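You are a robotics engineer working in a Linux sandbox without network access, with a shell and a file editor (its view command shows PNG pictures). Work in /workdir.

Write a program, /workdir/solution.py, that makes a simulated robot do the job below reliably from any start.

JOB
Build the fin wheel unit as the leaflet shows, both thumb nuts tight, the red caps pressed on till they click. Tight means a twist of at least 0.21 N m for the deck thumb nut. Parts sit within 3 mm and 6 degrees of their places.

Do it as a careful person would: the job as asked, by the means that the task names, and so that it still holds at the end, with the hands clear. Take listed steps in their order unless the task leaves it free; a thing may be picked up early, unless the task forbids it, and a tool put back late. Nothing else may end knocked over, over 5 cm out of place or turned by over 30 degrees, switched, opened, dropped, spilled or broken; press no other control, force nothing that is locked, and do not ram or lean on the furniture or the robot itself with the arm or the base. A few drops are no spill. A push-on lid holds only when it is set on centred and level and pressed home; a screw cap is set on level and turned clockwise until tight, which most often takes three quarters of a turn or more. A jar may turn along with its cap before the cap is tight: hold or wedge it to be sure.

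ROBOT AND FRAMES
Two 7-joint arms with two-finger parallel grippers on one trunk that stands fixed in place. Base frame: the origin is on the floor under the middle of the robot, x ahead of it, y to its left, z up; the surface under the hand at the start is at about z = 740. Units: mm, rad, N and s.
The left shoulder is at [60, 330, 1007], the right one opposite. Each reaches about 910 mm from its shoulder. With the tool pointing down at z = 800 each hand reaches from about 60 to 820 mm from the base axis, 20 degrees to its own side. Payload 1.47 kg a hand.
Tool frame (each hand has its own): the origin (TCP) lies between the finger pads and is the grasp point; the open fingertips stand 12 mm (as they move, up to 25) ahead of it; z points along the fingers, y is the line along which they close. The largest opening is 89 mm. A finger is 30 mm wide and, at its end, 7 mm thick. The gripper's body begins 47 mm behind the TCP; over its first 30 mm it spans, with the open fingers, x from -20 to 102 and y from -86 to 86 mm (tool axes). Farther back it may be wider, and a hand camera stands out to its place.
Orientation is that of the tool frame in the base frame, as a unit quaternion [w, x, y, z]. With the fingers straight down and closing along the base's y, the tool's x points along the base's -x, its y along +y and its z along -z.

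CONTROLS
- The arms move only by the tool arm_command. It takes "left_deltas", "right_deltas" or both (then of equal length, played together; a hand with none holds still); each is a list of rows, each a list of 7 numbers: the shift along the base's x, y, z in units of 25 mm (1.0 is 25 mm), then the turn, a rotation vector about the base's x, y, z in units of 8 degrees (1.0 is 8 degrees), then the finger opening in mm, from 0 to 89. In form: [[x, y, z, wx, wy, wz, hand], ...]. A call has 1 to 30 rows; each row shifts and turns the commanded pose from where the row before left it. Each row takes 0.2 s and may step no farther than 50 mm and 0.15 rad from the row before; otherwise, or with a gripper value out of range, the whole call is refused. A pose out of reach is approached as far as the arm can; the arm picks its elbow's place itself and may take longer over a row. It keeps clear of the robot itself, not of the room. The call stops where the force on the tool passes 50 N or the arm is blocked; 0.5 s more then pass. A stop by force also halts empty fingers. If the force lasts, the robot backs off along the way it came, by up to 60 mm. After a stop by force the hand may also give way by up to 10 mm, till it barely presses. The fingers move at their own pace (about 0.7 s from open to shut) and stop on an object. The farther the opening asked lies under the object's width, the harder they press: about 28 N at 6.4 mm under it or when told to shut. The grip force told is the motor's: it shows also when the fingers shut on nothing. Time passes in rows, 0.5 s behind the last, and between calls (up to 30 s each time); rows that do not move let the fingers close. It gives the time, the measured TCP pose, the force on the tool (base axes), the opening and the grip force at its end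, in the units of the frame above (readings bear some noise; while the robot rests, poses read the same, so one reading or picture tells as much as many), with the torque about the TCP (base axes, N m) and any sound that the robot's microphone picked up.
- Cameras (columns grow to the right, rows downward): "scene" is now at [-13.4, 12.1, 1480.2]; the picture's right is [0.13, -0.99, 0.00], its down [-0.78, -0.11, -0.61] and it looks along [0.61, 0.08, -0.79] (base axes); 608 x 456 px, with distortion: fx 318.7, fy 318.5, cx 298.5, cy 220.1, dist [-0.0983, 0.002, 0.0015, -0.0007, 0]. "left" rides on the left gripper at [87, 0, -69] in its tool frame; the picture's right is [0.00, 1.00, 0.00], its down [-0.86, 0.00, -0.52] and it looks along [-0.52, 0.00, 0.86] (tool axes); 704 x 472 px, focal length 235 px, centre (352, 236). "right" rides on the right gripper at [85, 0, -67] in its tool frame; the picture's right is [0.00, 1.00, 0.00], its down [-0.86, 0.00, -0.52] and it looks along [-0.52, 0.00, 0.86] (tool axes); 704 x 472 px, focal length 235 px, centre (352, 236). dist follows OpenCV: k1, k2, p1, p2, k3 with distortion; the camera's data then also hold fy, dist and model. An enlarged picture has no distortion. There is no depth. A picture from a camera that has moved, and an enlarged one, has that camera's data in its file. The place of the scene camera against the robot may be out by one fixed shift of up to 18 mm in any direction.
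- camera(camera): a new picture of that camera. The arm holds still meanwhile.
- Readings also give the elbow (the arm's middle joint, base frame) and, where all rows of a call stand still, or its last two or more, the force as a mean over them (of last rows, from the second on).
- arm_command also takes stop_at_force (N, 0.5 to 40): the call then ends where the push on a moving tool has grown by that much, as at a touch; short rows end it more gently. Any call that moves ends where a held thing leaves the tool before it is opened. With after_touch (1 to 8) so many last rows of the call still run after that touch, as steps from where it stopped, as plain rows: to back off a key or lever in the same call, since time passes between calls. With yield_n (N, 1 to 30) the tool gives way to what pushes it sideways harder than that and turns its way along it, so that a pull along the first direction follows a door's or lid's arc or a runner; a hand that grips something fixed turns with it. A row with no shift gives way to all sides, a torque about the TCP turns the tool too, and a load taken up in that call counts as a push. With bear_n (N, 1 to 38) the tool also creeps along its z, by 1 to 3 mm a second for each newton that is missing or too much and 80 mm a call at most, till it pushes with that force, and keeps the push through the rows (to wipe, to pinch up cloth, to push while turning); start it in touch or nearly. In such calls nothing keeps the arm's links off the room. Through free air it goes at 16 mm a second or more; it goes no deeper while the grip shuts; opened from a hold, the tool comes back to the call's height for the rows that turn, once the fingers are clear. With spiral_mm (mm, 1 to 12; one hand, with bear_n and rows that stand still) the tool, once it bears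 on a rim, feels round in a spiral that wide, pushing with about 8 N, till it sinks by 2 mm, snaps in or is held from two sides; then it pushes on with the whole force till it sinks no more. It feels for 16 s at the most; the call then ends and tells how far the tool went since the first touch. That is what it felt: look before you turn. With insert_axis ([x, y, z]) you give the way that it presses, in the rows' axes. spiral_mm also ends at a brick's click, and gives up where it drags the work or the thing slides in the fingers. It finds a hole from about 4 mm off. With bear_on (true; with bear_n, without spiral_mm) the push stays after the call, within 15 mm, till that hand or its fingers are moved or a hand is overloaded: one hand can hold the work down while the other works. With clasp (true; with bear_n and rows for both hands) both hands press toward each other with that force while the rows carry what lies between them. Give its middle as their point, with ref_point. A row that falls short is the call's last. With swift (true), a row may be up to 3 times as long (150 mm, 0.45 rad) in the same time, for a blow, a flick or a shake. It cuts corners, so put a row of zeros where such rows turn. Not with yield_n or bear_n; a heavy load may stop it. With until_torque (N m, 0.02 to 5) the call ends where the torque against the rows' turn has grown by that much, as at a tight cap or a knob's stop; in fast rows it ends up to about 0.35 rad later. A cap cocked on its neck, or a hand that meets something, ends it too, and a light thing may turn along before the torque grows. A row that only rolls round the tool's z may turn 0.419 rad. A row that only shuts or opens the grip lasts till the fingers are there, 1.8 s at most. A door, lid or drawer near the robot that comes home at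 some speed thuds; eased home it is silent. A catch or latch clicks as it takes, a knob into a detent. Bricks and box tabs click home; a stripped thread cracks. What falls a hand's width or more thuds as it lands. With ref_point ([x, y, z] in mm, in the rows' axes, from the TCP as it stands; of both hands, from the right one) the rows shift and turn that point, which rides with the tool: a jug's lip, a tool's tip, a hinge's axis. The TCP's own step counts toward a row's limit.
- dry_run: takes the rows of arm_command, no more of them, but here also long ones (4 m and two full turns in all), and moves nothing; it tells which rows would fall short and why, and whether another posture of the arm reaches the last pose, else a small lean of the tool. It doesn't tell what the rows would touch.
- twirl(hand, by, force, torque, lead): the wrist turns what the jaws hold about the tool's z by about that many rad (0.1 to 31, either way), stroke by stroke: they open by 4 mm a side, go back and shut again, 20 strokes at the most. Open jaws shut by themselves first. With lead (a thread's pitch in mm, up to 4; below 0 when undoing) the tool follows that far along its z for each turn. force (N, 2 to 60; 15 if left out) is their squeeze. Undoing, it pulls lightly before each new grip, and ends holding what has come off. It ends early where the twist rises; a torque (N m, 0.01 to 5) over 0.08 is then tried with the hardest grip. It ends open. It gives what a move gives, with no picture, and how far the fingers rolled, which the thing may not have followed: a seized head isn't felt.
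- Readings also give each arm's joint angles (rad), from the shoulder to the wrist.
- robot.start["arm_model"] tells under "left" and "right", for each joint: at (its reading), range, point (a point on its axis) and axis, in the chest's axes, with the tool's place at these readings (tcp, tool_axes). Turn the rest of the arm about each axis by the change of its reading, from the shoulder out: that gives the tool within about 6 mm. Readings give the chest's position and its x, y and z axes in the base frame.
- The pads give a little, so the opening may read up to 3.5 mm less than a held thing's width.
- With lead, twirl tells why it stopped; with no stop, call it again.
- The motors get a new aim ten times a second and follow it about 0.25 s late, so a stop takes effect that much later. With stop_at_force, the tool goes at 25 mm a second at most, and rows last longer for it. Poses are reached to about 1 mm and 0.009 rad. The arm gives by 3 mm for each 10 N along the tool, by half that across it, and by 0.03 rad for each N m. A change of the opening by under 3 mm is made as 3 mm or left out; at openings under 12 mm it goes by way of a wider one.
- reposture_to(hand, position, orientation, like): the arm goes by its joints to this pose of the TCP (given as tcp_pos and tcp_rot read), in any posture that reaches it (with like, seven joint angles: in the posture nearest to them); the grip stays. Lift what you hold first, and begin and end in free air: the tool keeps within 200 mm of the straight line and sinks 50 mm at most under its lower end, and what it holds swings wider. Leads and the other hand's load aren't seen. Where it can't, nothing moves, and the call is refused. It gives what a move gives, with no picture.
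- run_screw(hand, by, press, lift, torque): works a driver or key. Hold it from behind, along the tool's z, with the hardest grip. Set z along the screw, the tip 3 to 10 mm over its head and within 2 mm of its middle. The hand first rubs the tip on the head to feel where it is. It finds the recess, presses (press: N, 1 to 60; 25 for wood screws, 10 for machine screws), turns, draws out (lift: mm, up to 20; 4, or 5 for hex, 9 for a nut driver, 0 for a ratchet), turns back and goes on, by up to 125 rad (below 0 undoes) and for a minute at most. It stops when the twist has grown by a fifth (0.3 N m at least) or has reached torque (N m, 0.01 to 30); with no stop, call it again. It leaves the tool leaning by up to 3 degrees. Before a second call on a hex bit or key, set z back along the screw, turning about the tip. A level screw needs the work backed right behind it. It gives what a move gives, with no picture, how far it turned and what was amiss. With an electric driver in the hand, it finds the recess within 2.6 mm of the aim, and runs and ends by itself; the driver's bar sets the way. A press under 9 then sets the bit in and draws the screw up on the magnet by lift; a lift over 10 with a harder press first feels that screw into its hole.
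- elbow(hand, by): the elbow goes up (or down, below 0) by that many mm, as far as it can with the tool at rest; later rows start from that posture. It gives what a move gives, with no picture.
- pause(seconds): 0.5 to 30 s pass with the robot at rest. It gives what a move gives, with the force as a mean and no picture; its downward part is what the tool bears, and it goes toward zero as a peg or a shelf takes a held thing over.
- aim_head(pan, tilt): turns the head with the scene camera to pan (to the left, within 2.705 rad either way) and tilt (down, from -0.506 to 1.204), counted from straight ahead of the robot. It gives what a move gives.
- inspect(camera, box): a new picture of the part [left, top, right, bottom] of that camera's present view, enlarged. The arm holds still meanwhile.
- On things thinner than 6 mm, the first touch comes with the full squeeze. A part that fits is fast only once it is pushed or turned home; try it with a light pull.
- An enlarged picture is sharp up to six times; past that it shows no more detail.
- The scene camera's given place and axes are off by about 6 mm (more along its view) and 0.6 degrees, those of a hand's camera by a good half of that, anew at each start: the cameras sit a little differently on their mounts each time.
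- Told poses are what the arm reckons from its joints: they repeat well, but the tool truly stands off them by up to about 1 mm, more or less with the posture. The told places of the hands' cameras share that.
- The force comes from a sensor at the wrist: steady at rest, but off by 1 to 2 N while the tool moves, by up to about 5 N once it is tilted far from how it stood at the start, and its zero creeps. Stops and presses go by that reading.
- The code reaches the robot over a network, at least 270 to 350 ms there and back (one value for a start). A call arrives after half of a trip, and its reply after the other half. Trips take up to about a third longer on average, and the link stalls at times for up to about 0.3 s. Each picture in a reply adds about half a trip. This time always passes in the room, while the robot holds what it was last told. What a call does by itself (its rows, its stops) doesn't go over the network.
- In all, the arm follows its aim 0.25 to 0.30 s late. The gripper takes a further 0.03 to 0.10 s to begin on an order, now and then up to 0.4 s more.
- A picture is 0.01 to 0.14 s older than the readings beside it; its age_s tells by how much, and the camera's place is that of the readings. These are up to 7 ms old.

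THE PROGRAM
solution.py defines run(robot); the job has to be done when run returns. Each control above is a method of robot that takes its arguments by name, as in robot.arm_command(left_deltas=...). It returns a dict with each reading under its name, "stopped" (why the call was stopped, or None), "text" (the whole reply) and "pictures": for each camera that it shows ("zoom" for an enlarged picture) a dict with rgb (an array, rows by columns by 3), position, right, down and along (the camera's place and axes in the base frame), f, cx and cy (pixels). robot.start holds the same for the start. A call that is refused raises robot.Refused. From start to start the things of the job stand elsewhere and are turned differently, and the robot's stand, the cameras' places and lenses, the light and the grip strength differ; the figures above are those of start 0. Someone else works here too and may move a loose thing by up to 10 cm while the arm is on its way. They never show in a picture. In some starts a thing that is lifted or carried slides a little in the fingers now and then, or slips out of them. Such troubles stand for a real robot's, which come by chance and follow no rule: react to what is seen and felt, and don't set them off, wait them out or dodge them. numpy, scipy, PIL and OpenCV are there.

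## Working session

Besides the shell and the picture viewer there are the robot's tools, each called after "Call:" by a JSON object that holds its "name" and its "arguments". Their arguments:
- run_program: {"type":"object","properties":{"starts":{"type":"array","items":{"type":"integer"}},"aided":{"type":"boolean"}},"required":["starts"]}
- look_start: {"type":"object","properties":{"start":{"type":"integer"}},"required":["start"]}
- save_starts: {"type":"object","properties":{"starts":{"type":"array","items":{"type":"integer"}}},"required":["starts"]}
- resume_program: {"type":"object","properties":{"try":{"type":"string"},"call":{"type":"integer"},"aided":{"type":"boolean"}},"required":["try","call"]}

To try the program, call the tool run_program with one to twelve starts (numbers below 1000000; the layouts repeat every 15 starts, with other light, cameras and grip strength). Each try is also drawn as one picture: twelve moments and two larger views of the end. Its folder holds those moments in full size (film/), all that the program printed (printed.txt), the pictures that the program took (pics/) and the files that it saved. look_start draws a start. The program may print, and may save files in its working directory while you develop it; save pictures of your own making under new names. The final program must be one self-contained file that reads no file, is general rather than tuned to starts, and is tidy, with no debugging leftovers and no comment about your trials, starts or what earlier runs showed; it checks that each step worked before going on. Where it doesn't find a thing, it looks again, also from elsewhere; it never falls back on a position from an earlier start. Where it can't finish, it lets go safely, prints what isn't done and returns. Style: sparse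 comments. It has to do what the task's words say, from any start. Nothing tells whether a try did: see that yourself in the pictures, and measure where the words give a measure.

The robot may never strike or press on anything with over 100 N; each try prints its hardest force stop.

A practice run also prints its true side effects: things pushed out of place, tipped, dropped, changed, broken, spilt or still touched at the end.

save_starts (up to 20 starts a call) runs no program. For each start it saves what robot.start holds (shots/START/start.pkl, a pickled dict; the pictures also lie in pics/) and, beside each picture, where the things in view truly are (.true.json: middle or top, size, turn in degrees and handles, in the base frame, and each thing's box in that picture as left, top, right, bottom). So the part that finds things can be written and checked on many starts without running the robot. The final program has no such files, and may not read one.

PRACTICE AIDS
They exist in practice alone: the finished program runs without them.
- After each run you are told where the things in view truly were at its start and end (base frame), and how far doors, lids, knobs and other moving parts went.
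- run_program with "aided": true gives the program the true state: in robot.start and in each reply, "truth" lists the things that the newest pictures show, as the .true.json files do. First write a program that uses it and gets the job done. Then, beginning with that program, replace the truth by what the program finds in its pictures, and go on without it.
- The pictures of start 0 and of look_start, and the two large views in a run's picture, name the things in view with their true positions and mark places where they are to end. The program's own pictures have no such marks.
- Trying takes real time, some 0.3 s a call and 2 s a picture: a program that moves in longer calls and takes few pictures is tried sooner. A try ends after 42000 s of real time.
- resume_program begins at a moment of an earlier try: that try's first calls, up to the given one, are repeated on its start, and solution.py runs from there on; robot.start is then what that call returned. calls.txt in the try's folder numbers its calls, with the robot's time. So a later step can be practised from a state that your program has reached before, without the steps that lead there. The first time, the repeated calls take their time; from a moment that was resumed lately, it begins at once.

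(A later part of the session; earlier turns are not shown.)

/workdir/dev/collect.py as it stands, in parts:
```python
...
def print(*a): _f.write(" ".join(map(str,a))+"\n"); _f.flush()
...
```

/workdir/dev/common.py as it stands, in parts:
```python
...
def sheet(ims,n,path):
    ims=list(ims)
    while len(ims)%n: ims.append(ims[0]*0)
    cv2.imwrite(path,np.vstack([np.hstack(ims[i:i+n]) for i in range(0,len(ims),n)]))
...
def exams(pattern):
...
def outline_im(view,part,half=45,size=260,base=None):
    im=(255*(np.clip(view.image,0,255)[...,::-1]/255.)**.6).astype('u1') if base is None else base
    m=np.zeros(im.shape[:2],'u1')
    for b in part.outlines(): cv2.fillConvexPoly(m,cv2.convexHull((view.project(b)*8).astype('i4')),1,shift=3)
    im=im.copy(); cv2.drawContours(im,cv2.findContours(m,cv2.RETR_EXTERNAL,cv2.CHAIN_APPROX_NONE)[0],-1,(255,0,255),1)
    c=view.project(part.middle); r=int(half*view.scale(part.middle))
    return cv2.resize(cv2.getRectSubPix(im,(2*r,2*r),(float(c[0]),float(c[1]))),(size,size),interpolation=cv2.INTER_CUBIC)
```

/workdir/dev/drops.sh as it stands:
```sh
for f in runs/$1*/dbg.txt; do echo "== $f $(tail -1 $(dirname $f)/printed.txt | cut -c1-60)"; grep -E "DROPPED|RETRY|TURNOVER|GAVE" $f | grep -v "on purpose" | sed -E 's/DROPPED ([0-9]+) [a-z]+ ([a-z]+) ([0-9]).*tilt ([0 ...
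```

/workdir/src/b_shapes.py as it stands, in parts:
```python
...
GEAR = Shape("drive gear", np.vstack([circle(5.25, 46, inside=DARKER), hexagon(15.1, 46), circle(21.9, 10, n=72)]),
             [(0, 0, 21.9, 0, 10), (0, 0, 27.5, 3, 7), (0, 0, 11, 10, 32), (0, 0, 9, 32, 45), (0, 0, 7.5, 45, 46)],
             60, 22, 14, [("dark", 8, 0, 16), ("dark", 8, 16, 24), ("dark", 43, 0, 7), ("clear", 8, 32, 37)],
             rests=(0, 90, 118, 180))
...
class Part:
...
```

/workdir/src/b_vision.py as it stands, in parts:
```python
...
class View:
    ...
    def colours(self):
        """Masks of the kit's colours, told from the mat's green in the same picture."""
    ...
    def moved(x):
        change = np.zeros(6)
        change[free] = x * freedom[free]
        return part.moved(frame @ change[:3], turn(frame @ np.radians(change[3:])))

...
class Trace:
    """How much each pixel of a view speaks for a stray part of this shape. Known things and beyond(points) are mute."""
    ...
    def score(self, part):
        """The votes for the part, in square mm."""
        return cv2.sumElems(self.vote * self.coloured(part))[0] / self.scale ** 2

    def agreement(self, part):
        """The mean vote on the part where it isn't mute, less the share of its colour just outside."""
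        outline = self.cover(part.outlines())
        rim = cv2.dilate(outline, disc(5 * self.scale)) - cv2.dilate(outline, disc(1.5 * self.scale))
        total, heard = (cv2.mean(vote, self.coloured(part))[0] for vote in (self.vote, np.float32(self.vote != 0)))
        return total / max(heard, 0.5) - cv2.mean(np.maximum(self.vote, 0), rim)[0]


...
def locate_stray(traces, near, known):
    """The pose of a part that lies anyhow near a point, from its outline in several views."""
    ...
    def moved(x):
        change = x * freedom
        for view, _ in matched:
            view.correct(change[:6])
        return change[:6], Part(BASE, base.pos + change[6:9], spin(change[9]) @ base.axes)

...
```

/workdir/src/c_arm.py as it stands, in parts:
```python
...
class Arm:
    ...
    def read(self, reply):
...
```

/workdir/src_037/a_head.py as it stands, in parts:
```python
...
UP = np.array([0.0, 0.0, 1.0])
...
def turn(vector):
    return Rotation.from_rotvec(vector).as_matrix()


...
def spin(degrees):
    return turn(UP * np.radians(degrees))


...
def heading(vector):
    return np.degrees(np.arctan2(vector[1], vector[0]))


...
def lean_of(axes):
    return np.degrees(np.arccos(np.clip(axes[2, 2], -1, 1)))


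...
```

Call:
{"name": "run_program", "arguments": {"starts": [1009,3,1010,1007], "aided": true}}

```text
start 1009: the program ran to its end; ended at 389 s after 201 calls; force stops 0; side effects: none; picture: runs/043_start1009/film.png
truly, at the start (base frame, mm): drive gear middle [505.0, -284.0, 763.0], turned 180.0 degrees; pulling wheel middle [813.0, 105.0, 747.0], turned -77.0 degrees; drive gear middle [570.0, -418.0, 763.0], turned -156.0 degrees; sealing wheel middle [577.0, 147.0, 747.0], turned -82.0 degrees; drive gear middle [704.0, -125.0, 763.0], turned 30.0 degrees; pulling wheel middle [559.0, -13.0, 747.0], turned 46.0 degrees; drive gear middle [687.0, -245.0, 763.0], turned 134.0 degrees; sealing wheel middle [488.0, 241.0, 747.0], turned 95.0 degrees; idler gear middle [477.0, -4.0, 751.0], turned -85.0 degrees; deck plate middle [690.0, 339.0, 751.0], turned 7.0 degrees; wheel cap middle [694.0, 210.0, 747.0], turned -108.0 degrees; wheel cap middle [569.0, 454.0, 747.0], turned -81.0 degrees; wheel cap middle [735.0, 524.0, 747.0], turned 11.0 degrees; wheel cap middle [884.0, 426.0, 747.0], turned 143.0 degrees; deck thumb nut middle [569.0, -249.0, 755.0], turned 89.0 degrees; deck thumb nut middle [585.0, -341.0, 755.0], turned -25.0 degrees
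truly, at the end (base frame, mm): drive gear middle [587.0, 81.0, 758.0], turned 105.0 degrees; pulling wheel middle [813.0, 105.0, 747.0], turned -77.0 degrees; drive gear middle [570.0, -418.0, 763.0], turned -156.0 degrees; sealing wheel middle [577.0, 148.0, 747.0], turned -83.0 degrees; drive gear middle [704.0, -125.0, 763.0], turned 30.0 degrees; pulling wheel middle [558.0, -13.0, 747.0], turned 45.0 degrees; drive gear middle [687.0, -245.0, 763.0], turned 134.0 degrees; sealing wheel middle [488.0, 241.0, 747.0], turned 95.0 degrees; idler gear middle [700.0, 50.0, 771.0], turned -93.0 degrees; deck plate middle [690.0, 339.0, 751.0], turned 7.0 degrees; wheel cap middle [694.0, 210.0, 747.0], turned -108.0 degrees; wheel cap middle [569.0, 454.0, 747.0], turned -81.0 degrees; wheel cap middle [735.0, 524.0, 747.0], turned 11.0 degrees; wheel cap middle [884.0, 426.0, 747.0], turned 143.0 degrees; deck thumb nut middle [569.0, -249.0, 755.0], turned 89.0 degrees; deck thumb nut middle [585.0, -341.0, 755.0], turned -25.0 degrees
Looking again: dropped on purpose
Looking again: the drive gear is not where it was seen
Looking again: the drive gear is not where it was seen
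Looking again: the drive gear is not where it was seen
Looking again: the drive gear is not where it was seen
Looking again: the drive gear is not where it was seen
Looking again: the drive gear is not where it was seen
Looking again: the drive gear is not where it was seen
Stopped: the drive gear could not be fitted
Not fitted: drive gear, drive gear, drive gear, drive gear, deck plate, thumb nut, thumb nut, pulling wheel, pulling wheel, sealing wheel, sealing wheel, wheel cap, wheel cap, wheel cap, wheel cap

start 3: the program ran to its end; ended at 640 s after 229 calls; force stops 0; side effects: none; picture: runs/043_start3/film.png
truly, at the start (base frame, mm): drive gear middle [725.0, -360.0, 763.0], turned 95.0 degrees; pulling wheel middle [528.0, 46.0, 747.0], turned -25.0 degrees; drive gear middle [619.0, -130.0, 763.0], turned 160.0 degrees; sealing wheel middle [507.0, 150.0, 747.0], turned -91.0 degrees; drive gear middle [699.0, -129.0, 763.0], turned -90.0 degrees; pulling wheel middle [535.0, -133.0, 747.0], turned -163.0 degrees; drive gear middle [724.0, -259.0, 763.0], turned -169.0 degrees; sealing wheel middle [776.0, -20.0, 747.0], turned 120.0 degrees; idler gear middle [465.0, -333.0, 751.0], turned -7.0 degrees; deck plate middle [635.0, 332.0, 751.0], turned -7.0 degrees; wheel cap middle [561.0, 541.0, 747.0], turned -117.0 degrees; wheel cap middle [877.0, 456.0, 747.0], turned 83.0 degrees; wheel cap middle [462.0, 292.0, 747.0], turned 8.0 degrees; wheel cap middle [694.0, 443.0, 747.0], turned -153.0 degrees; deck thumb nut middle [597.0, 7.0, 755.0], turned 49.0 degrees; deck thumb nut middle [493.0, -210.0, 755.0], turned -151.0 degrees
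truly, at the end (base frame, mm): drive gear middle [650.0, 55.0, 792.0], turned 101.0 degrees; pulling wheel middle [528.0, 46.0, 747.0], turned -25.0 degrees; drive gear middle [700.0, 145.0, 783.0], turned -175.0 degrees; sealing wheel middle [507.0, 150.0, 747.0], turned -91.0 degrees; drive gear middle [700.0, 55.0, 783.0], turned -85.0 degrees; pulling wheel middle [535.0, -133.0, 747.0], turned -163.0 degrees; drive gear middle [650.0, 145.0, 783.0], turned -142.0 degrees; sealing wheel middle [776.0, -20.0, 747.0], turned 120.0 degrees; idler gear middle [700.0, 100.0, 771.0], turned 52.0 degrees; deck plate middle [635.0, 332.0, 751.0], turned -7.0 degrees; wheel cap middle [561.0, 541.0, 747.0], turned -117.0 degrees; wheel cap middle [877.0, 456.0, 747.0], turned 83.0 degrees; wheel cap middle [462.0, 292.0, 747.0], turned 8.0 degrees; wheel cap middle [694.0, 443.0, 747.0], turned -153.0 degrees; deck thumb nut middle [597.0, 7.0, 755.0], turned 49.0 degrees; deck thumb nut middle [493.0, -210.0, 755.0], turned -151.0 degrees
Looking again: dropped on purpose
Looking again: dropped on purpose
Looking again: dropped on purpose
Looking again: no hand gets at the drive gear
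Looking again: no hand gets at the drive gear
Looking again: no hand gets at the drive gear
Looking again: no hand gets at the drive gear
Looking again: no hand gets at the drive gear
Looking again: no hand gets at the drive gear
Looking again: no hand gets at the drive gear
Stopped: the drive gear could not be fitted
Not fitted: drive gear, deck plate, thumb nut, thumb nut, pulling wheel, pulling wheel, sealing wheel, sealing wheel, wheel cap, wheel cap, wheel cap, wheel cap

start 1010: the program ran to its end; ended at 3379 s after 1385 calls; force stops 0; side effects: none; picture: runs/043_start1010/film.png
truly, at the start (base frame, mm): drive gear middle [650.0, -221.0, 763.0], turned -104.0 degrees; pulling wheel middle [473.0, 6.0, 747.0], turned -68.0 degrees; drive gear middle [634.0, -347.0, 763.0], turned 94.0 degrees; sealing wheel middle [486.0, 113.0, 747.0], turned 115.0 degrees; drive gear middle [494.0, -448.0, 763.0], turned -20.0 degrees; pulling wheel middle [570.0, -233.0, 747.0], turned 167.0 degrees; drive gear middle [581.0, -131.0, 763.0], turned 50.0 degrees; sealing wheel middle [585.0, 371.0, 747.0], turned 70.0 degrees; idler gear middle [754.0, -389.0, 751.0], turned 53.0 degrees; deck plate middle [686.0, 150.0, 751.0], turned -2.0 degrees; wheel cap middle [576.0, 284.0, 747.0], turned -9.0 degrees; wheel cap middle [478.0, 226.0, 747.0], turned -152.0 degrees; wheel cap middle [544.0, -38.0, 747.0], turned 9.0 degrees; wheel cap middle [862.0, 246.0, 747.0], turned 43.0 degrees; deck thumb nut middle [467.0, -167.0, 755.0], turned -30.0 degrees; deck thumb nut middle [809.0, -164.0, 755.0], turned 174.0 degrees
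truly, at the end (base frame, mm): drive gear middle [650.0, -95.0, 783.0], turned 115.0 degrees; pulling wheel middle [700.0, -5.0, 799.0], turned 93.0 degrees; drive gear middle [700.0, -95.0, 783.0], turned 144.0 degrees; sealing wheel middle [700.0, -95.0, 799.0], turned -36.0 degrees; drive gear middle [700.0, -5.0, 783.0], turned 93.0 degrees; pulling wheel middle [650.0, -5.0, 799.0], turned 92.0 degrees; drive gear middle [650.0, -5.0, 783.0], turned 151.0 degrees; sealing wheel middle [650.0, -95.0, 799.0], turned -5.0 degrees; idler gear middle [700.0, -51.0, 771.0], turned 55.0 degrees; deck plate middle [675.0, -50.0, 796.0], turned -90.0 degrees; wheel cap middle [652.0, -57.0, 797.0], turned -30.0 degrees; wheel cap middle [700.0, -5.0, 813.0], turned -176.0 degrees; wheel cap middle [700.0, -95.0, 813.0], turned 33.0 degrees; wheel cap middle [650.0, -5.0, 813.0], turned 18.0 degrees; deck thumb nut middle [675.0, 60.0, 805.0], turned -6.0 degrees; deck thumb nut middle [675.0, -160.0, 805.0], turned 149.0 degrees
Looking again: dropped on purpose
Looking again: dropped on purpose
Looking again: dropped on purpose
Looking again: dropped on purpose
Looking again: dropped on purpose
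Looking again: dropped on purpose
The nut holds against 0.24 N m.
Looking again: dropped on purpose
The nut holds against 0.26 N m.
Looking again: dropped on purpose
Looking again: dropped on purpose
Looking again: dropped on purpose
Looking again: the right arm falls short
Looking again: dropped on purpose
Looking again: dropped on purpose
Looking again: no hand gets at the wheel cap
Looking again: no hand gets at the wheel cap
Looking again: no hand gets at the wheel cap
Looking again: no hand gets at the wheel cap
Looking again: no hand gets at the wheel cap
Looking again: no hand gets at the wheel cap
Looking again: no hand gets at the wheel cap
Looking again: no hand gets at the wheel cap
Stopped: the wheel cap could not be fitted
Not fitted: wheel cap

start 1007: the program ran to its end; ended at 1294 s after 624 calls; force stops 1, the hardest at 50 N; side effects: fin gear on the floor; picture: runs/043_start1007/film.png
truly, at the start (base frame, mm): drive gear middle [837.0, -271.0, 763.0], turned 50.0 degrees; pulling wheel middle [547.0, -121.0, 747.0], turned 138.0 degrees; drive gear middle [485.0, -403.0, 763.0], turned 178.0 degrees; sealing wheel middle [489.0, 102.0, 747.0], turned -139.0 degrees; drive gear middle [726.0, 163.0, 763.0], turned -88.0 degrees; pulling wheel middle [706.0, -261.0, 747.0], turned -40.0 degrees; drive gear middle [768.0, -103.0, 763.0], turned -26.0 degrees; sealing wheel middle [560.0, -10.0, 747.0], turned 128.0 degrees; idler gear middle [660.0, -173.0, 751.0], turned 90.0 degrees; deck plate middle [610.0, 271.0, 751.0], turned -4.0 degrees; wheel cap middle [576.0, 165.0, 747.0], turned -141.0 degrees; wheel cap middle [510.0, 436.0, 747.0], turned 132.0 degrees; wheel cap middle [781.0, 306.0, 747.0],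 turned 95.0 degrees; wheel cap middle [757.0, 450.0, 747.0], turned -104.0 degrees; deck thumb nut middle [536.0, -194.0, 755.0], turned -55.0 degrees; deck thumb nut middle [593.0, -336.0, 755.0], turned -107.0 degrees
truly, at the end (base frame, mm): drive gear middle [700.0, -45.0, 783.0], turned 68.0 degrees; pulling wheel middle [547.0, -121.0, 747.0], turned 138.0 degrees; drive gear middle [-1400.0, -410.0, 23.0], turned -146.0 degrees; sealing wheel middle [489.0, 102.0, 747.0], turned -139.0 degrees; drive gear middle [700.0, 44.0, 783.0], turned -36.0 degrees; pulling wheel middle [706.0, -261.0, 747.0], turned -40.0 degrees; drive gear middle [650.0, 45.0, 783.0], turned -10.0 degrees; sealing wheel middle [560.0, -10.0, 747.0], turned 128.0 degrees; idler gear middle [700.0, 0.0, 771.0], turned 126.0 degrees; deck plate middle [610.0, 271.0, 751.0], turned -4.0 degrees; wheel cap middle [576.0, 165.0, 747.0], turned -141.0 degrees; wheel cap middle [510.0, 436.0, 747.0], turned 132.0 degrees; wheel cap middle [781.0, 306.0, 747.0], turned 95.0 degrees; wheel cap middle [757.0, 450.0, 747.0], turned -104.0 degrees; deck thumb nut middle [536.0, -194.0, 755.0], turned -55.0 degrees; deck thumb nut middle [593.0, -336.0, 755.0], turned -107.0 degrees
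Looking again: dropped on purpose
Looking again: dropped on purpose
Looking again: dropped on purpose
Looking again: the left arm was stopped: stopped in row 1 (left hand): the force on the tool passed its limit at 50 N (the readings are from after the stop); the commanded pose is now the measured one
Looking again: the drive gear is not where it was seen
Looking again: no drive gear is in sight
Looking again: no drive gear is in sight
Looking again: no drive gear is in sight
Looking again: no drive gear is in sight
Looking again: no drive gear is in sight
Looking again: no drive gear is in sight
Looking again: no drive gear is in sight
Stopped: the drive gear could not be fitted
Not fitted: drive gear, deck plate, thumb nut, thumb nut, pulling wheel, pulling wheel, sealing wheel, sealing wheel, wheel cap, wheel cap, wheel cap, wheel cap
```

```bash
cd /workdir && sh dev/drops.sh 043; echo; grep -n -A40 "DROPPED" runs/043_start1009/dbg.txt | cut -c1-220 | head -60
```

```text
== runs/043_start1007/dbg.txt Not fitted: drive gear, deck plate, thumb nut, thumb nut, pu
 D0 gear k2 t5 z755 T
D1 gear k2 t118 z730 T
D2 gear k2 t116 z730 T !left arm was stopped: stopped in row 1 (left hand): the force on the tool passed its limit at 50 N (the readings are from after the stop); the commanded pose is now the measured one !drive gear is not where

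== runs/043_start1009/dbg.txt Not fitted: drive gear, drive gear, drive gear, drive gear, 
 D1 gear k1 t116 z714 !drive gear is not where it was seen !drive gear is not where it was seen !drive gear is not where it was seen !drive gear is not where it was seen !drive gear is not where it was seen !drive gear is not wher

== runs/043_start1010/dbg.txt Not fitted: wheel cap
 D0 gear k2 t0 z756
D1 gear k1 t0 z760
D2 gear k2 t36 z752 T
D3 gear k0 t0 z760 T
D4 gear k2 t17 z799 T T
D6 nut k1 t0 z806
D7 nut k2 t72 z779 T T
D8 wheel k1 t102 z780 T
D9 wheel k1 t47 z783 T
D10 wheel k2 t42 z783 T T !right arm falls short
D11 wheel k1 t0 z791
D14 cap k2 t0 z790 !no hand gets at the wheel cap !no hand gets at the wheel cap !no hand gets at the wheel cap !no hand gets at the wheel cap !no hand gets at the wheel cap !no hand gets at the wheel cap !no hand gets at the whee

== runs/043_start3/dbg.txt Not fitted: drive gear, deck plate, thumb nut, thumb nut, pu
 D1 gear k2 t0 z756
D3 gear k1 t0 z760
D4 gear k1 t1 z769 !no hand gets at the drive gear !no hand gets at the drive gear !no hand gets at the drive gear !no hand gets at the drive gear !no hand gets at the drive gear !no hand gets at the drive gear !no hand gets at th


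21:DROPPED 1 drive gear 1 [-31. -46.] | true [-57.53  77.63 -66.1 ] dyaw -15.0 tilt 116 z [714.0, 803.0]
22-RETRY dropped on purpose
23-  parked left [0.129, -0.124, -0.791, 2.155, -0.099, 1.08, 0.086]
24-  parked right [-0.059, -0.11, -0.613, 2.162, -0.072, 1.068, 0.061]
25-survey dri:683,-245 dri:581,72 dri:567,-419 dri:700,-125 pul:557,-13 whe:567,454 thu:569,-251 thu:587,-344 sea:486,240 whe:693,210 whe:732,522 whe:879,424 sea:573,147 pul:811,104 dec:690,340 0
26-  unit [-0.13 -0.1   0.25] -0.02 0.94 149
27-  placed [ 0.04  0.12 -2.57] 0.06 | true [-113.67  -13.6   -22.99] dyaw 5.8 tilt 116 z [714.0, 803.0]
28-  suspect [587.81  73.68 750.  ] 1.0
29-  examined [583.81  75.68 763.  ] lean 0 to 0 740.0 0.53 False | true [ 3.19  5.32 -5.  ] dyaw -15.0 tilt 116 z [714.0, 803.0]
30-  sight drive gear [589.23  68.11 740.  ] 7.0 0.23 | true [-2.23 12.89 -5.  ] dyaw -22.0 tilt 116 z [714.0, 803.0]
31-  pic 1
32-RETRY the drive gear is not where it was seen
33-  parked left [0.248, -0.141, -0.904, 2.157, -0.122, 1.079, 0.105]
34-  parked right [-0.059, -0.11, -0.613, 2.162, -0.072, 1.068, 0.061]
35-survey dri:683,-245 dri:567,-419 dri:581,72 dri:700,-125 pul:557,-13 whe:567,454 thu:569,-251 thu:587,-344 sea:486,240 whe:693,210 whe:731,522 pul:811,104 whe:879,424 sea:573,147 dec:690,340 0
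36-  unit [-0.11 -0.24  0.25] -0.03 0.93 150
37-  placed [ 0.06  0.07 -3.21] 0.13 | true [-113.72  -13.41  -22.35] dyaw -21.0 tilt 116 z [714.0, 803.0]
38-  suspect [587.81  73.68 750.  ] 1.0
39-  examined [584.81  75.68 763.  ] lean 0 to 0 740.0 0.55 False | true [ 2.19  5.32 -5.  ] dyaw -9.6 tilt 116 z [714.0, 803.0]
40-  sight drive gear [590.56  66.65 740.  ] 3.4 0.31 | true [-3.56 14.35 -5.  ] dyaw -18.4 tilt 116 z [714.0, 803.0]
41-  pic 2
42-RETRY the drive gear is not where it was seen
43-  parked left [0.417, -0.194, -1.052, 2.161, -0.19, 1.086, 0.161]
44-  parked right [-0.059, -0.11, -0.613, 2.162, -0.072, 1.068, 0.061]
45-survey dri:683,-245 dri:567,-419 dri:581,73 dri:700,-125 pul:557,-13 whe:567,454 thu:569,-251 thu:587,-344 sea:486,240 whe:693,210 whe:732,522 sea:574,147 whe:879,424 pul:811,104 dec:690,340 0
46-  unit [-0.12 -0.24  0.3 ] -0.03 0.93 148
47-  placed [-0.06  0.13 -3.5 ] 0.14 | true [-113.59  -13.47  -22.11] dyaw 5.9 tilt 116 z [714.0, 803.0]
48-  suspect [587.81  73.68 750.  ] 1.0
49-  examined [584.31  75.68 763.  ] lean 0 to 0 740.0 0.55 False | true [ 2.69  5.32 -5.  ] dyaw -17.7 tilt 116 z [714.0, 803.0]
50-  sight drive gear [588.88  68.06 740.  ] 9.9 0.2 | true [-1.88 12.94 -5.  ] dyaw -24.9 tilt 116 z [714.0, 803.0]
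51-  pic 3
52-RETRY the drive gear is not where it was seen
53-  parked left [0.585, -0.264, -1.194, 2.154, -0.276, 1.098, 0.227]
54-  parked right [-0.059, -0.11, -0.613, 2.162, -0.072, 1.068, 0.061]
55-survey dri:683,-245 dri:567,-419 dri:580,73 dri:700,-125 pul:557,-13 whe:567,454 thu:569,-251 thu:587,-344 sea:486,240 whe:693,210 whe:731,522 pul:811,104 whe:879,424 sea:573,147 dec:690,340 0
56-  unit [-0.23 -0.04  0.13] -0.01 0.9 150
57-  placed [ 0.03  0.03 -3.65] 0.1 | true [-113.55  -13.58  -21.8 ] dyaw -20.1 tilt 116 z [714.0, 803.0]
58-  suspect [585.81  73.68 750.  ] 1.0
59-  examined [584.31  75.68 763.  ] lean 0 to 0 740.0 0.53 False | true [ 2.69  5.32 -5.  ] dyaw -9.6 tilt 116 z [714.0, 803.0]
60-  sight drive gear [573.92  86.16 740.  ] 6.7 0.24 | true [13.08 -5.16 -5.  ] dyaw -21.7 tilt 116 z [714.0, 803.0]
61-  pic 4
```

```bash
cd /workdir && n=$(grep -n DROPPED runs/043_start3/dbg.txt | tail -1 | cut -d: -f1); tail -n +$n runs/043_start3/dbg.txt | cut -c1-220 | head -30; echo ......; n=$(grep -n DROPPED runs/043_start1007/dbg.txt | tail -1 | cut -d: -f1); tail -n +$n runs/043_start1007/dbg.txt | cut -c1-220 | head -40
```

```text
DROPPED 4 drive gear 1 [-28. -44.] | true [  3.26  -1.84 -32.3 ] dyaw -19.0 tilt 1 z [769.0, 816.0]
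RETRY dropped on purpose
  parked left [-0.115, -0.103, -0.557, 2.162, -0.056, 1.065, 0.058]
  parked right [-0.12, -0.101, -0.552, 2.159, -0.056, 1.072, 0.051]
survey whe:460,292 pul:534,-133 pul:526,45 sea:776,-18 sea:504,149 thu:491,-210 whe:557,542 whe:691,444 whe:872,457 thu:594,6 dec:635,334 0
  unit [-0.53  0.29  0.17] 0.05 0.97 64
  placed [ 0.07 -0.22  9.86] 0.75 | true [ 0.82 -0.28 -1.37] dyaw 0.8 tilt 1 z [769.0, 816.0]
RETRY no hand gets at the drive gear
  parked left [-0.106, -0.099, -0.562, 2.159, -0.058, 1.068, 0.056]
  parked right [-0.12, -0.101, -0.552, 2.159, -0.056, 1.072, 0.051]
survey whe:460,292 pul:534,-133 sea:776,-19 pul:526,45 sea:504,149 thu:491,-210 whe:557,542 whe:691,444 whe:872,457 thu:594,7 dec:635,334 0
  unit [-0.54  0.15  0.1 ] 0.04 0.92 64
  placed [ 0.01 -0.21  9.67] 0.71 | true [ 0.91 -0.16 -1.11] dyaw 0.8 tilt 1 z [769.0, 816.0]
RETRY no hand gets at the drive gear
  parked left [-0.105, -0.112, -0.565, 2.169, -0.066, 1.065, 0.065]
  parked right [-0.12, -0.101, -0.552, 2.159, -0.056, 1.072, 0.051]
survey whe:460,292 pul:534,-133 pul:526,45 sea:776,-18 thu:492,-210 sea:504,149 whe:557,542 whe:691,444 whe:872,457 thu:594,6 dec:635,334 0
  unit [-0.54  0.11  0.14] 0.04 0.94 64
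  placed [ 0.06 -0.24  9.81] 0.73 | true [ 0.86 -0.09 -1.3 ] dyaw 0.3 tilt 1 z [769.0, 816.0]
RETRY no hand gets at the drive gear
  parked left [-0.096, -0.11, -0.574, 2.169, -0.066, 1.063, 0.059]
  parked right [-0.12, -0.101, -0.552, 2.159, -0.056, 1.072, 0.051]
survey whe:460,292 pul:534,-133 pul:526,45 sea:776,-18 sea:504,149 thu:491,-210 whe:557,542 whe:691,444 whe:872,457 thu:594,6 dec:635,334 0
  unit [-0.5   0.3   0.15] 0.06 0.92 64
  placed [ 0.12 -0.24  9.96] 0.75 | true [ 0.74 -0.27 -1.46] dyaw 0.3 tilt 1 z [769.0, 816.0]
RETRY no hand gets at the drive gear
  parked left [-0.087, -0.113, -0.583, 2.171, -0.066, 1.063, 0.059]
  parked right [-0.12, -0.101, -0.552, 2.159, -0.056, 1.072, 0.051]
survey whe:460,292 pul:534,-133 pul:526,45 sea:776,-19 sea:504,149 thu:492,-210 whe:557,542 whe:691,444 whe:872,457 thu:594,7 dec:635,334 0
  unit [-0.41  0.19  0.14] 0.06 0.95 64
......
DROPPED 2 drive gear 2 [-14.  71.] | true [ 20.99  20.25 -49.3 ] dyaw -27.0 tilt 116 z [730.0, 819.0]
RETRY dropped on purpose
  parked left [0.302, -0.157, -0.949, 2.157, -0.147, 1.086, 0.119]
  parked right [-0.176, -0.099, -0.501, 2.161, -0.054, 1.068, 0.052]
survey dri:827,-267 dri:763,-102 pul:546,-121 sea:488,101 whe:576,164 whe:510,438 sea:558,-10 thu:534,-194 thu:592,-336 pul:703,-259 whe:777,306 whe:753,450 dec:610,272 0
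  unit [-0.13 -0.01  0.08] -0.02 1.0 98
  placed [-0.07 -0.04 -3.73] 0.12 | true [ 0.51 90.36  3.29] dyaw -8.6 tilt 0 z [760.0, 806.0]
  suspect [686.94  83.83 750.  ] 0.89
  examined [681.94  89.33 774.17] lean 115 to 25 756.4 0.72 False | true [0.06 1.67 0.83] dyaw -5.8 tilt 116 z [730.0, 819.0]
TURNOVER left (-65, 0) (11, 0) [640.   440.   757.81] 115
  STOP stopped in row 1 (left hand): the force on the tool passed its limit at 50 N (the readings are from after the stop); the commanded pose is now the measured one [669.9  81.3 801.7]
RETRY the left arm was stopped: stopped in row 1 (left hand): the force on the tool passed its limit at 50 N (the readings are from after the stop); the commanded pose is now the measured one
  parked left [0.288, -0.155, -0.932, 2.162, -0.152, 1.072, 0.138]
  parked right [-0.38, -0.093, -0.302, 2.164, -0.03, 1.063, 0.031]
survey dri:827,-267 dri:763,-102 pul:546,-121 sea:488,101 whe:576,165 whe:510,438 sea:559,-10 thu:534,-194 thu:591,-335 pul:703,-259 whe:777,306 whe:753,450 dec:610,272 0
  unit [-0.04  0.21  0.13] -0.02 1.0 95
  placed [-0.   -0.04 -3.97] 0.11 | true [ 0.36 90.14  3.49] dyaw -10.0 tilt 0 z [760.0, 806.0]
  suspect [ 344.94 -720.17  750.  ] 0.0
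  suspect [658.94 295.83 750.  ] 0.01
  suspect [ 986.94 -142.17  750.  ] 0.37
  examined [ 962.94 -230.67  854.  ] lean 37 to 0 821.6 0.17 False | true [-125.94  -40.33  -91.  ] dyaw -2.0 tilt 0 z [740.0, 786.0]
  suspect [746.94 -72.17 750.  ] 0.11
  examined [ 767.94 -103.05  763.  ] lean 0 to 0 740.0 0.98 False | true [0.06 0.05 0.  ] dyaw 0.6 tilt 0 z [740.0, 786.0]
  sight drive gear [ 836.63 -270.54  740.  ] -10.1 0.97 | true [ 0.37 -0.46  0.  ] dyaw 0.1 tilt 0 z [740.0, 786.0]
STEP 2 drive gear right 18 4 16 -4.7 None
  sight drive gear [ 836.57 -270.75  740.  ] -10.5 0.82 | true [ 0.43 -0.25  0.  ] dyaw 0.5 tilt 0 z [740.0, 786.0]
  shut 21.6 [-0.67 -0.49 -0.9 ] [-1.2  1.1  1.3] [0.  1.1 0.1]
  held [-0.25  0.6  -0.3 ] 0.2 0.78 21.6 | true [ 0.09 -0.12 -0.01] dyaw 0.0 tilt 0 z [831.0, 878.0]
  unit [0.04 0.16 0.03] -0.02 0.97 62
  push 0 -0.9 [ 0.02 -0.25] [-0.5  0.   1.3]
  unit [0.05 0.1  0.16] -0.01 0.87 85
  placed [ 0.2  -0.04 -0.77] 0.77 | true [0.05 0.24 0.25] dyaw 0.9 tilt 0 z [760.0, 806.0]
  sight drive gear [ 767.73 -102.93  740.  ] -26.9 0.97 | true [ 0.27 -0.07  0.  ] dyaw 0.9 tilt 0 z [740.0, 786.0]
STEP 3 drive gear right 18 16 16 -5.1 None
  sight drive gear [ 767.48 -102.97  740.  ] -26.5 0.92 | true [ 0.52 -0.03  0.  ] dyaw 0.5 tilt 0 z [740.0, 786.0]
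  shut 21.9 [ 0.14  0.01 -0.6 ] [-1.2  0.4  0.7] [0.2 1.  0.1]
  held [-0.13  2.21 -0.45] 0.2 0.8 21.9 | true [ 0.06 -0.   -0.46] dyaw 0.2 tilt 0 z [831.0, 878.0]
  unit [-0.41 -0.25  0.01] -0.02 0.99 92
  push 0 -1.0 [-0.38  1.4 ] [-1.1  0.7  1.6]
  unit [-0.36 -0.25  0.11] -0.04 0.88 63
```

```bash
cd /workdir && cat dev/exam.py; cat dev/common.py; grep -n "def dbg_exam" -A14 dev/dbg.py; ls runs/043_start1009 | head -30
```

```text
exec(open('/workdir/dev/common.py').read())
E=list(exams(sys.argv[1])); ks=eval(sys.argv[2]) if len(sys.argv)>2 else range(len(E))
rows=[]
for k in ks:
    d=E[k]; t=time.time()
    out=d['beyond']; bey=lambda p: np.any([out(p+o) for o in ([0,0,0],[-20,0,0],[20,0,0])],axis=0)
    p=locate_stray([Trace(v,d['shape'],d['known'],bey) for v in d['views']],d['spot'],d['known'])
    n={'thumb nut':'deck thumb nut'}.get(d['name'],d['name']); c=[x for x in d['truth'] if x['name']==n]
    tr=min(c,key=lambda x:np.linalg.norm(p.middle-x['centre'])) if c else dict(centre=[0,0,0],tilt=-1)
    print(k,d['name'],'fit %.2f lean %d/%d'%(p.fit,lean_of(p.axes),tr['tilt']),np.round(p.middle-tr['centre']),'to',round(heading(p.axes[:,2])),'%.0fs'%(time.time()-t), round(hole_below(d['views'],p),2) if d['shape'] is CAP else '')
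    rows+=[outline_im(v,p,d['shape'].radius+16,200) for v in d['views']]
sheet(rows,9,'/workdir/dev/o.png')
import pickle,glob,sys,time,json
for f in sorted(glob.glob('/workdir/src/*.py')): exec(compile(open(f).read(),f,'exec'),globals())
def dbg(*a): pass
dbg_pic=dbg_true=dbg_truth=dbg_keep=dbg_text=dbg
NAME={'drive gear':GEAR,'idler gear':IDLER,'pulling wheel':GREY_WHEEL,'sealing wheel':GOLD_WHEEL,'deck thumb nut':NUT,'wheel cap':CAP,'deck plate':PLATE}
def mkview(l,mount=np.zeros(6)): return View(l['pic'],mount,(l['pos'],l['axes'],l['opening']) if l['cam']!='scene' else None)
def overlay(view,parts,zoom=2,half=None,others=(),gamma=.6):
    im=(255*(np.clip(view.image,0,255)[...,::-1]/255.)**gamma).astype('u1'); im=cv2.resize(im,None,fx=zoom,fy=zoom,interpolation=cv2.INTER_CUBIC)
    for p in parts:
        uv=(view.project(p.point(p.shape.edges[unhidden(view,p,others),:3]))+.5)*zoom-.5
        for u in uv: cv2.circle(im,(int(u[0]*16),int(u[1]*16)),12,(0,0,255) if p.shape is not CAP else (255,255,0),-1,cv2.LINE_AA,4)
    if half:
        c=(view.project(parts[0].point(UP*parts[0].shape.height/2))*zoom); r=int(half*view.scale(parts[0].pos)*zoom)
        im=cv2.resize(cv2.getRectSubPix(im,(2*r,2*r),(float(c[0]),float(c[1]))),(380,380),interpolation=cv2.INTER_AREA)
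    return im
def sheet(ims,n,path):
    ims=list(ims)
    while len(ims)%n: ims.append(ims[0]*0)
    cv2.imwrite(path,np.vstack([np.hstack(ims[i:i+n]) for i in range(0,len(ims),n)]))
np.set_printoptions(precision=2,suppress=True,linewidth=200)
def classim(view):
    m=view.colours(); im=np.zeros(view.image.shape,'u1')
    for k,c in dict(red=(0,0,255),gold=(0,190,255),blue=(255,80,0),green=(0,110,0),light=(255,255,255),dark=(30,30,30)).items(): im[m[k]]=c
    return im
BYNAME={s.name:s for s in SMALL_PARTS+[PLATE]}
def kept(pattern):
    for f in sorted(glob.glob(f'/workdir/runs/{pattern}/views.pkl')):
        with open(f,'rb') as h:
            while True:
                try: d=pickle.load(h)
                except EOFError: break
                v=View.__new__(View); v.pos,v.axes,v.f,v.centre=d['cam']; v.image=d['rgb'].astype('f4'); v.size=np.array(v.image.shape[1::-1]); v.hand=d['hand']
                d['view']=v; d['run']=f.split('/')[-2]; d['part']=Part(BYNAME[d['name']],d['pos'],d['axes'],d['fit']); yield d
def loadpic(path):
    j=json.load(open(path[:-4]+'.json')); j={k:(np.array(v) if isinstance(v,list) else v) for k,v in j.items()}
    j['rgb']=cv2.imread(path)[...,::-1].copy(); return j
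dbg_exam=dbg_nuts=dbg
BYNAME['base']=BASE
def exams(pattern):
    for f in sorted(glob.glob(f'/workdir/runs/{pattern}/exam.pkl')):
        with open(f,'rb') as h:
            while True:
                try: d=pickle.load(h)
                except EOFError: break
                vs=[]
                for x in d['views']:
                    v=View.__new__(View); v.pos,v.axes,v.f,v.centre=x['cam']; v.image=x['rgb'].astype('f4'); v.size=np.array(v.image.shape[1::-1]); v.hand=x['hand']; vs.append(v)
                d['views']=vs; d['run']=f.split('/')[-2]; d['shape']=BYNAME[d['name']]; d['known']=[Part(BYNAME[n],p,a) for n,p,a in d['known']]
                d['part']=Part(d['shape'],*d['found'])
                out=np.unpackbits(d['outside'])[:np.prod(d['oshape'])].reshape(d['oshape'])>0
                def beyond(points,out=out,low=d['low']):
                    i=np.clip(np.round((points[...,:2]-low)/2).astype(int),0,np.array(out.shape)-1); return out[i[...,0],i[...,1]]
                d['beyond']=beyond; yield d
def outline_im(view,part,half=45,size=260,base=None):
    im=(255*(np.clip(view.image,0,255)[...,::-1]/255.)**.6).astype('u1') if base is None else base
    m=np.zeros(im.shape[:2],'u1')
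    for b in part.outlines(): cv2.fillConvexPoly(m,cv2.convexHull((view.project(b)*8).astype('i4')),1,shift=3)
    im=im.copy(); cv2.drawContours(im,cv2.findContours(m,cv2.RETR_EXTERNAL,cv2.CHAIN_APPROX_NONE)[0],-1,(255,0,255),1)
    c=view.project(part.middle); r=int(half*view.scale(part.middle))
    return cv2.resize(cv2.getRectSubPix(im,(2*r,2*r),(float(c[0]),float(c[1]))),(size,size),interpolation=cv2.INTER_CUBIC)
31:def dbg_exam(job, views, shape, spot, known, part):
32-    import pickle
33-    with open('exam.pkl', 'ab') as f:
34-        pickle.dump(dict(name=shape.name, spot=spot, known=[(p.shape.name, p.pos, p.axes) for p in known], found=(part.pos, part.axes, part.fit), truth=_truth.get('t'),
35-                         outside=np.packbits(job.outside), oshape=job.outside.shape, low=job.table.low,
36-                         views=[dict(rgb=np.clip(v.image + .5, 0, 255).astype('u1'), cam=(v.pos, v.axes, v.f, v.centre), hand=v.hand) for v in views]), f)
calls.txt
dbg.txt
exam.pkl
film
film.png
pics
printed.txt
solution.py
v001.jpg
v002.jpg
v003.jpg
v004.jpg
v005.jpg
v006.jpg
v007.jpg
views.pkl
```

```bash
cd /workdir && cat > dev/t27.py <<'E'
exec(open('/workdir/dev/common.py').read())
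E=list(exams('043_start1009'))
d=E[0]
out=d['beyond']
traces=[Trace(v,d['shape'],d['known'],out) for v in d['views']]
import builtins
_loc=locate
def locate(view,guess,within,others=(),freedom=(3,3,0,0,0,5)):
    p=_loc(view,guess,within,others,freedom); print('  locate',p.pos,p.fit); return p
p=locate_stray(traces,d['spot'],d['known'])
print(p.middle,lean_of(p.axes),p.fit,[round(t.score(p)) for t in traces])
tr=min([x for x in d['truth'] if x['name']=='drive gear'],key=lambda x:np.linalg.norm(p.middle-x['centre'])); print(tr)
best=None
for way in range(0,360,5):
    q=Part(GEAR,np.array(tr['centre'],float)-UP*23).moved(0,spin(way)@turn([0,np.radians(116),0]))
    q.fit=sum(t.score(q) for t in traces)
    if best is None or q.fit>best.fit: best=q
print('true',best.fit,heading(best.axes[:,2]),best.bottom,[round(t.agreement(best),2) for t in traces],[round(t.score(best)) for t in traces])
sheet([outline_im(v,p,50,300) for v in d['views']]+[outline_im(v,best,50,300) for v in d['views']]+[outline_im(t.view,best,50,300,base=cv2.resize(np.dstack([((t.vote+1)*127).astype('u1')]*3),tuple(t.view.size),interpolation=cv2.INTER_NEAREST)) for t in traces],3,'dev/o.png')
E
python3 dev/t27.py
```

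```text
  locate [591.74  67.71 740.  ] 0.25341184527977656
  locate [587.47  70.37 740.  ] 0.300887895850733
  locate [590.24  83.14 740.  ] 0.21679376364795502
[583.81  75.68 763.  ] 0.0 0.5350824093134516 [2658, 1583, 2565]
{'name': 'drive gear', 'centre': [587.0, 81.0, 758.0], 'size': [55.0, 55.0, 46.0], 'yaw': 105.0, 'tilt': 116, 'foot_top_z': [714.0, 803.0]}
true 5836.423305696153 40.0 740.2666883539479 [0.44, 0.63, 0.52] [2147, 1408, 2281]
```

View /workdir/dev/o.png

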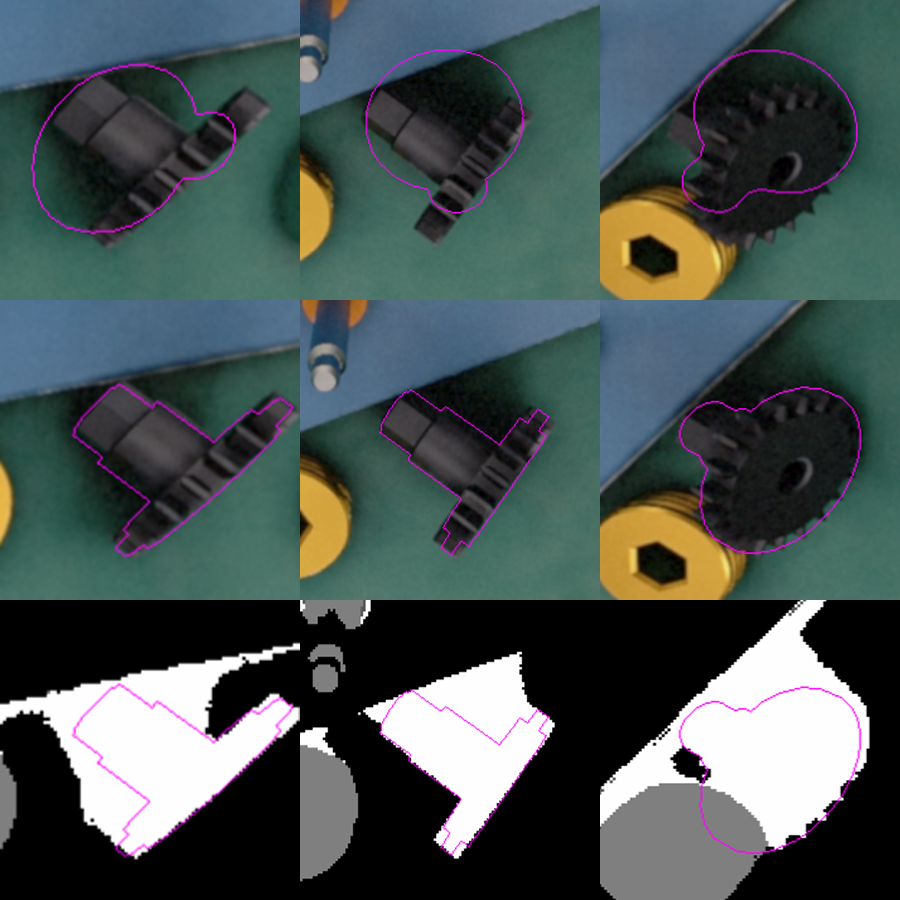

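```bash
cd /workdir && nproc && cat > dev/t28.py <<'E'
exec(open('/workdir/dev/common.py').read())
ims=[]
E=[d for d in exams('04*') if d['shape'].colour=='dark' and d['part'].fit>0.3]
print(len(E))
E=[next(exams('043_start1009'))]+E[::max(1,len(E)//7)][:7]
for d in E:
  for v in d['views'][::2]:
    r,g,b=cv2.split(v.image+3); warm,cool=np.log(r/g),np.log(b/g)
    gr=(warm<-0.15)&(cool<0.15)&(warm+cool<-0.55)&(g>20)
    mw,mc,ml=(np.median(c[gr]) for c in (warm,cool,g))
    m=v.colours()
    cold=(warm-mw)<max(-0.55*mw,0.42)
    im=np.zeros(v.image.shape,'u1'); im[m['dark']]=255; im[m['dark']&cold]=(0,120,255)
    ims+=[outline_im(v,d['part'],55,200),outline_im(v,d['part'],55,200,base=im)]
sheet(ims,8,'dev/o.png')
E
python3 dev/t28.py
```

```text
2
63
```

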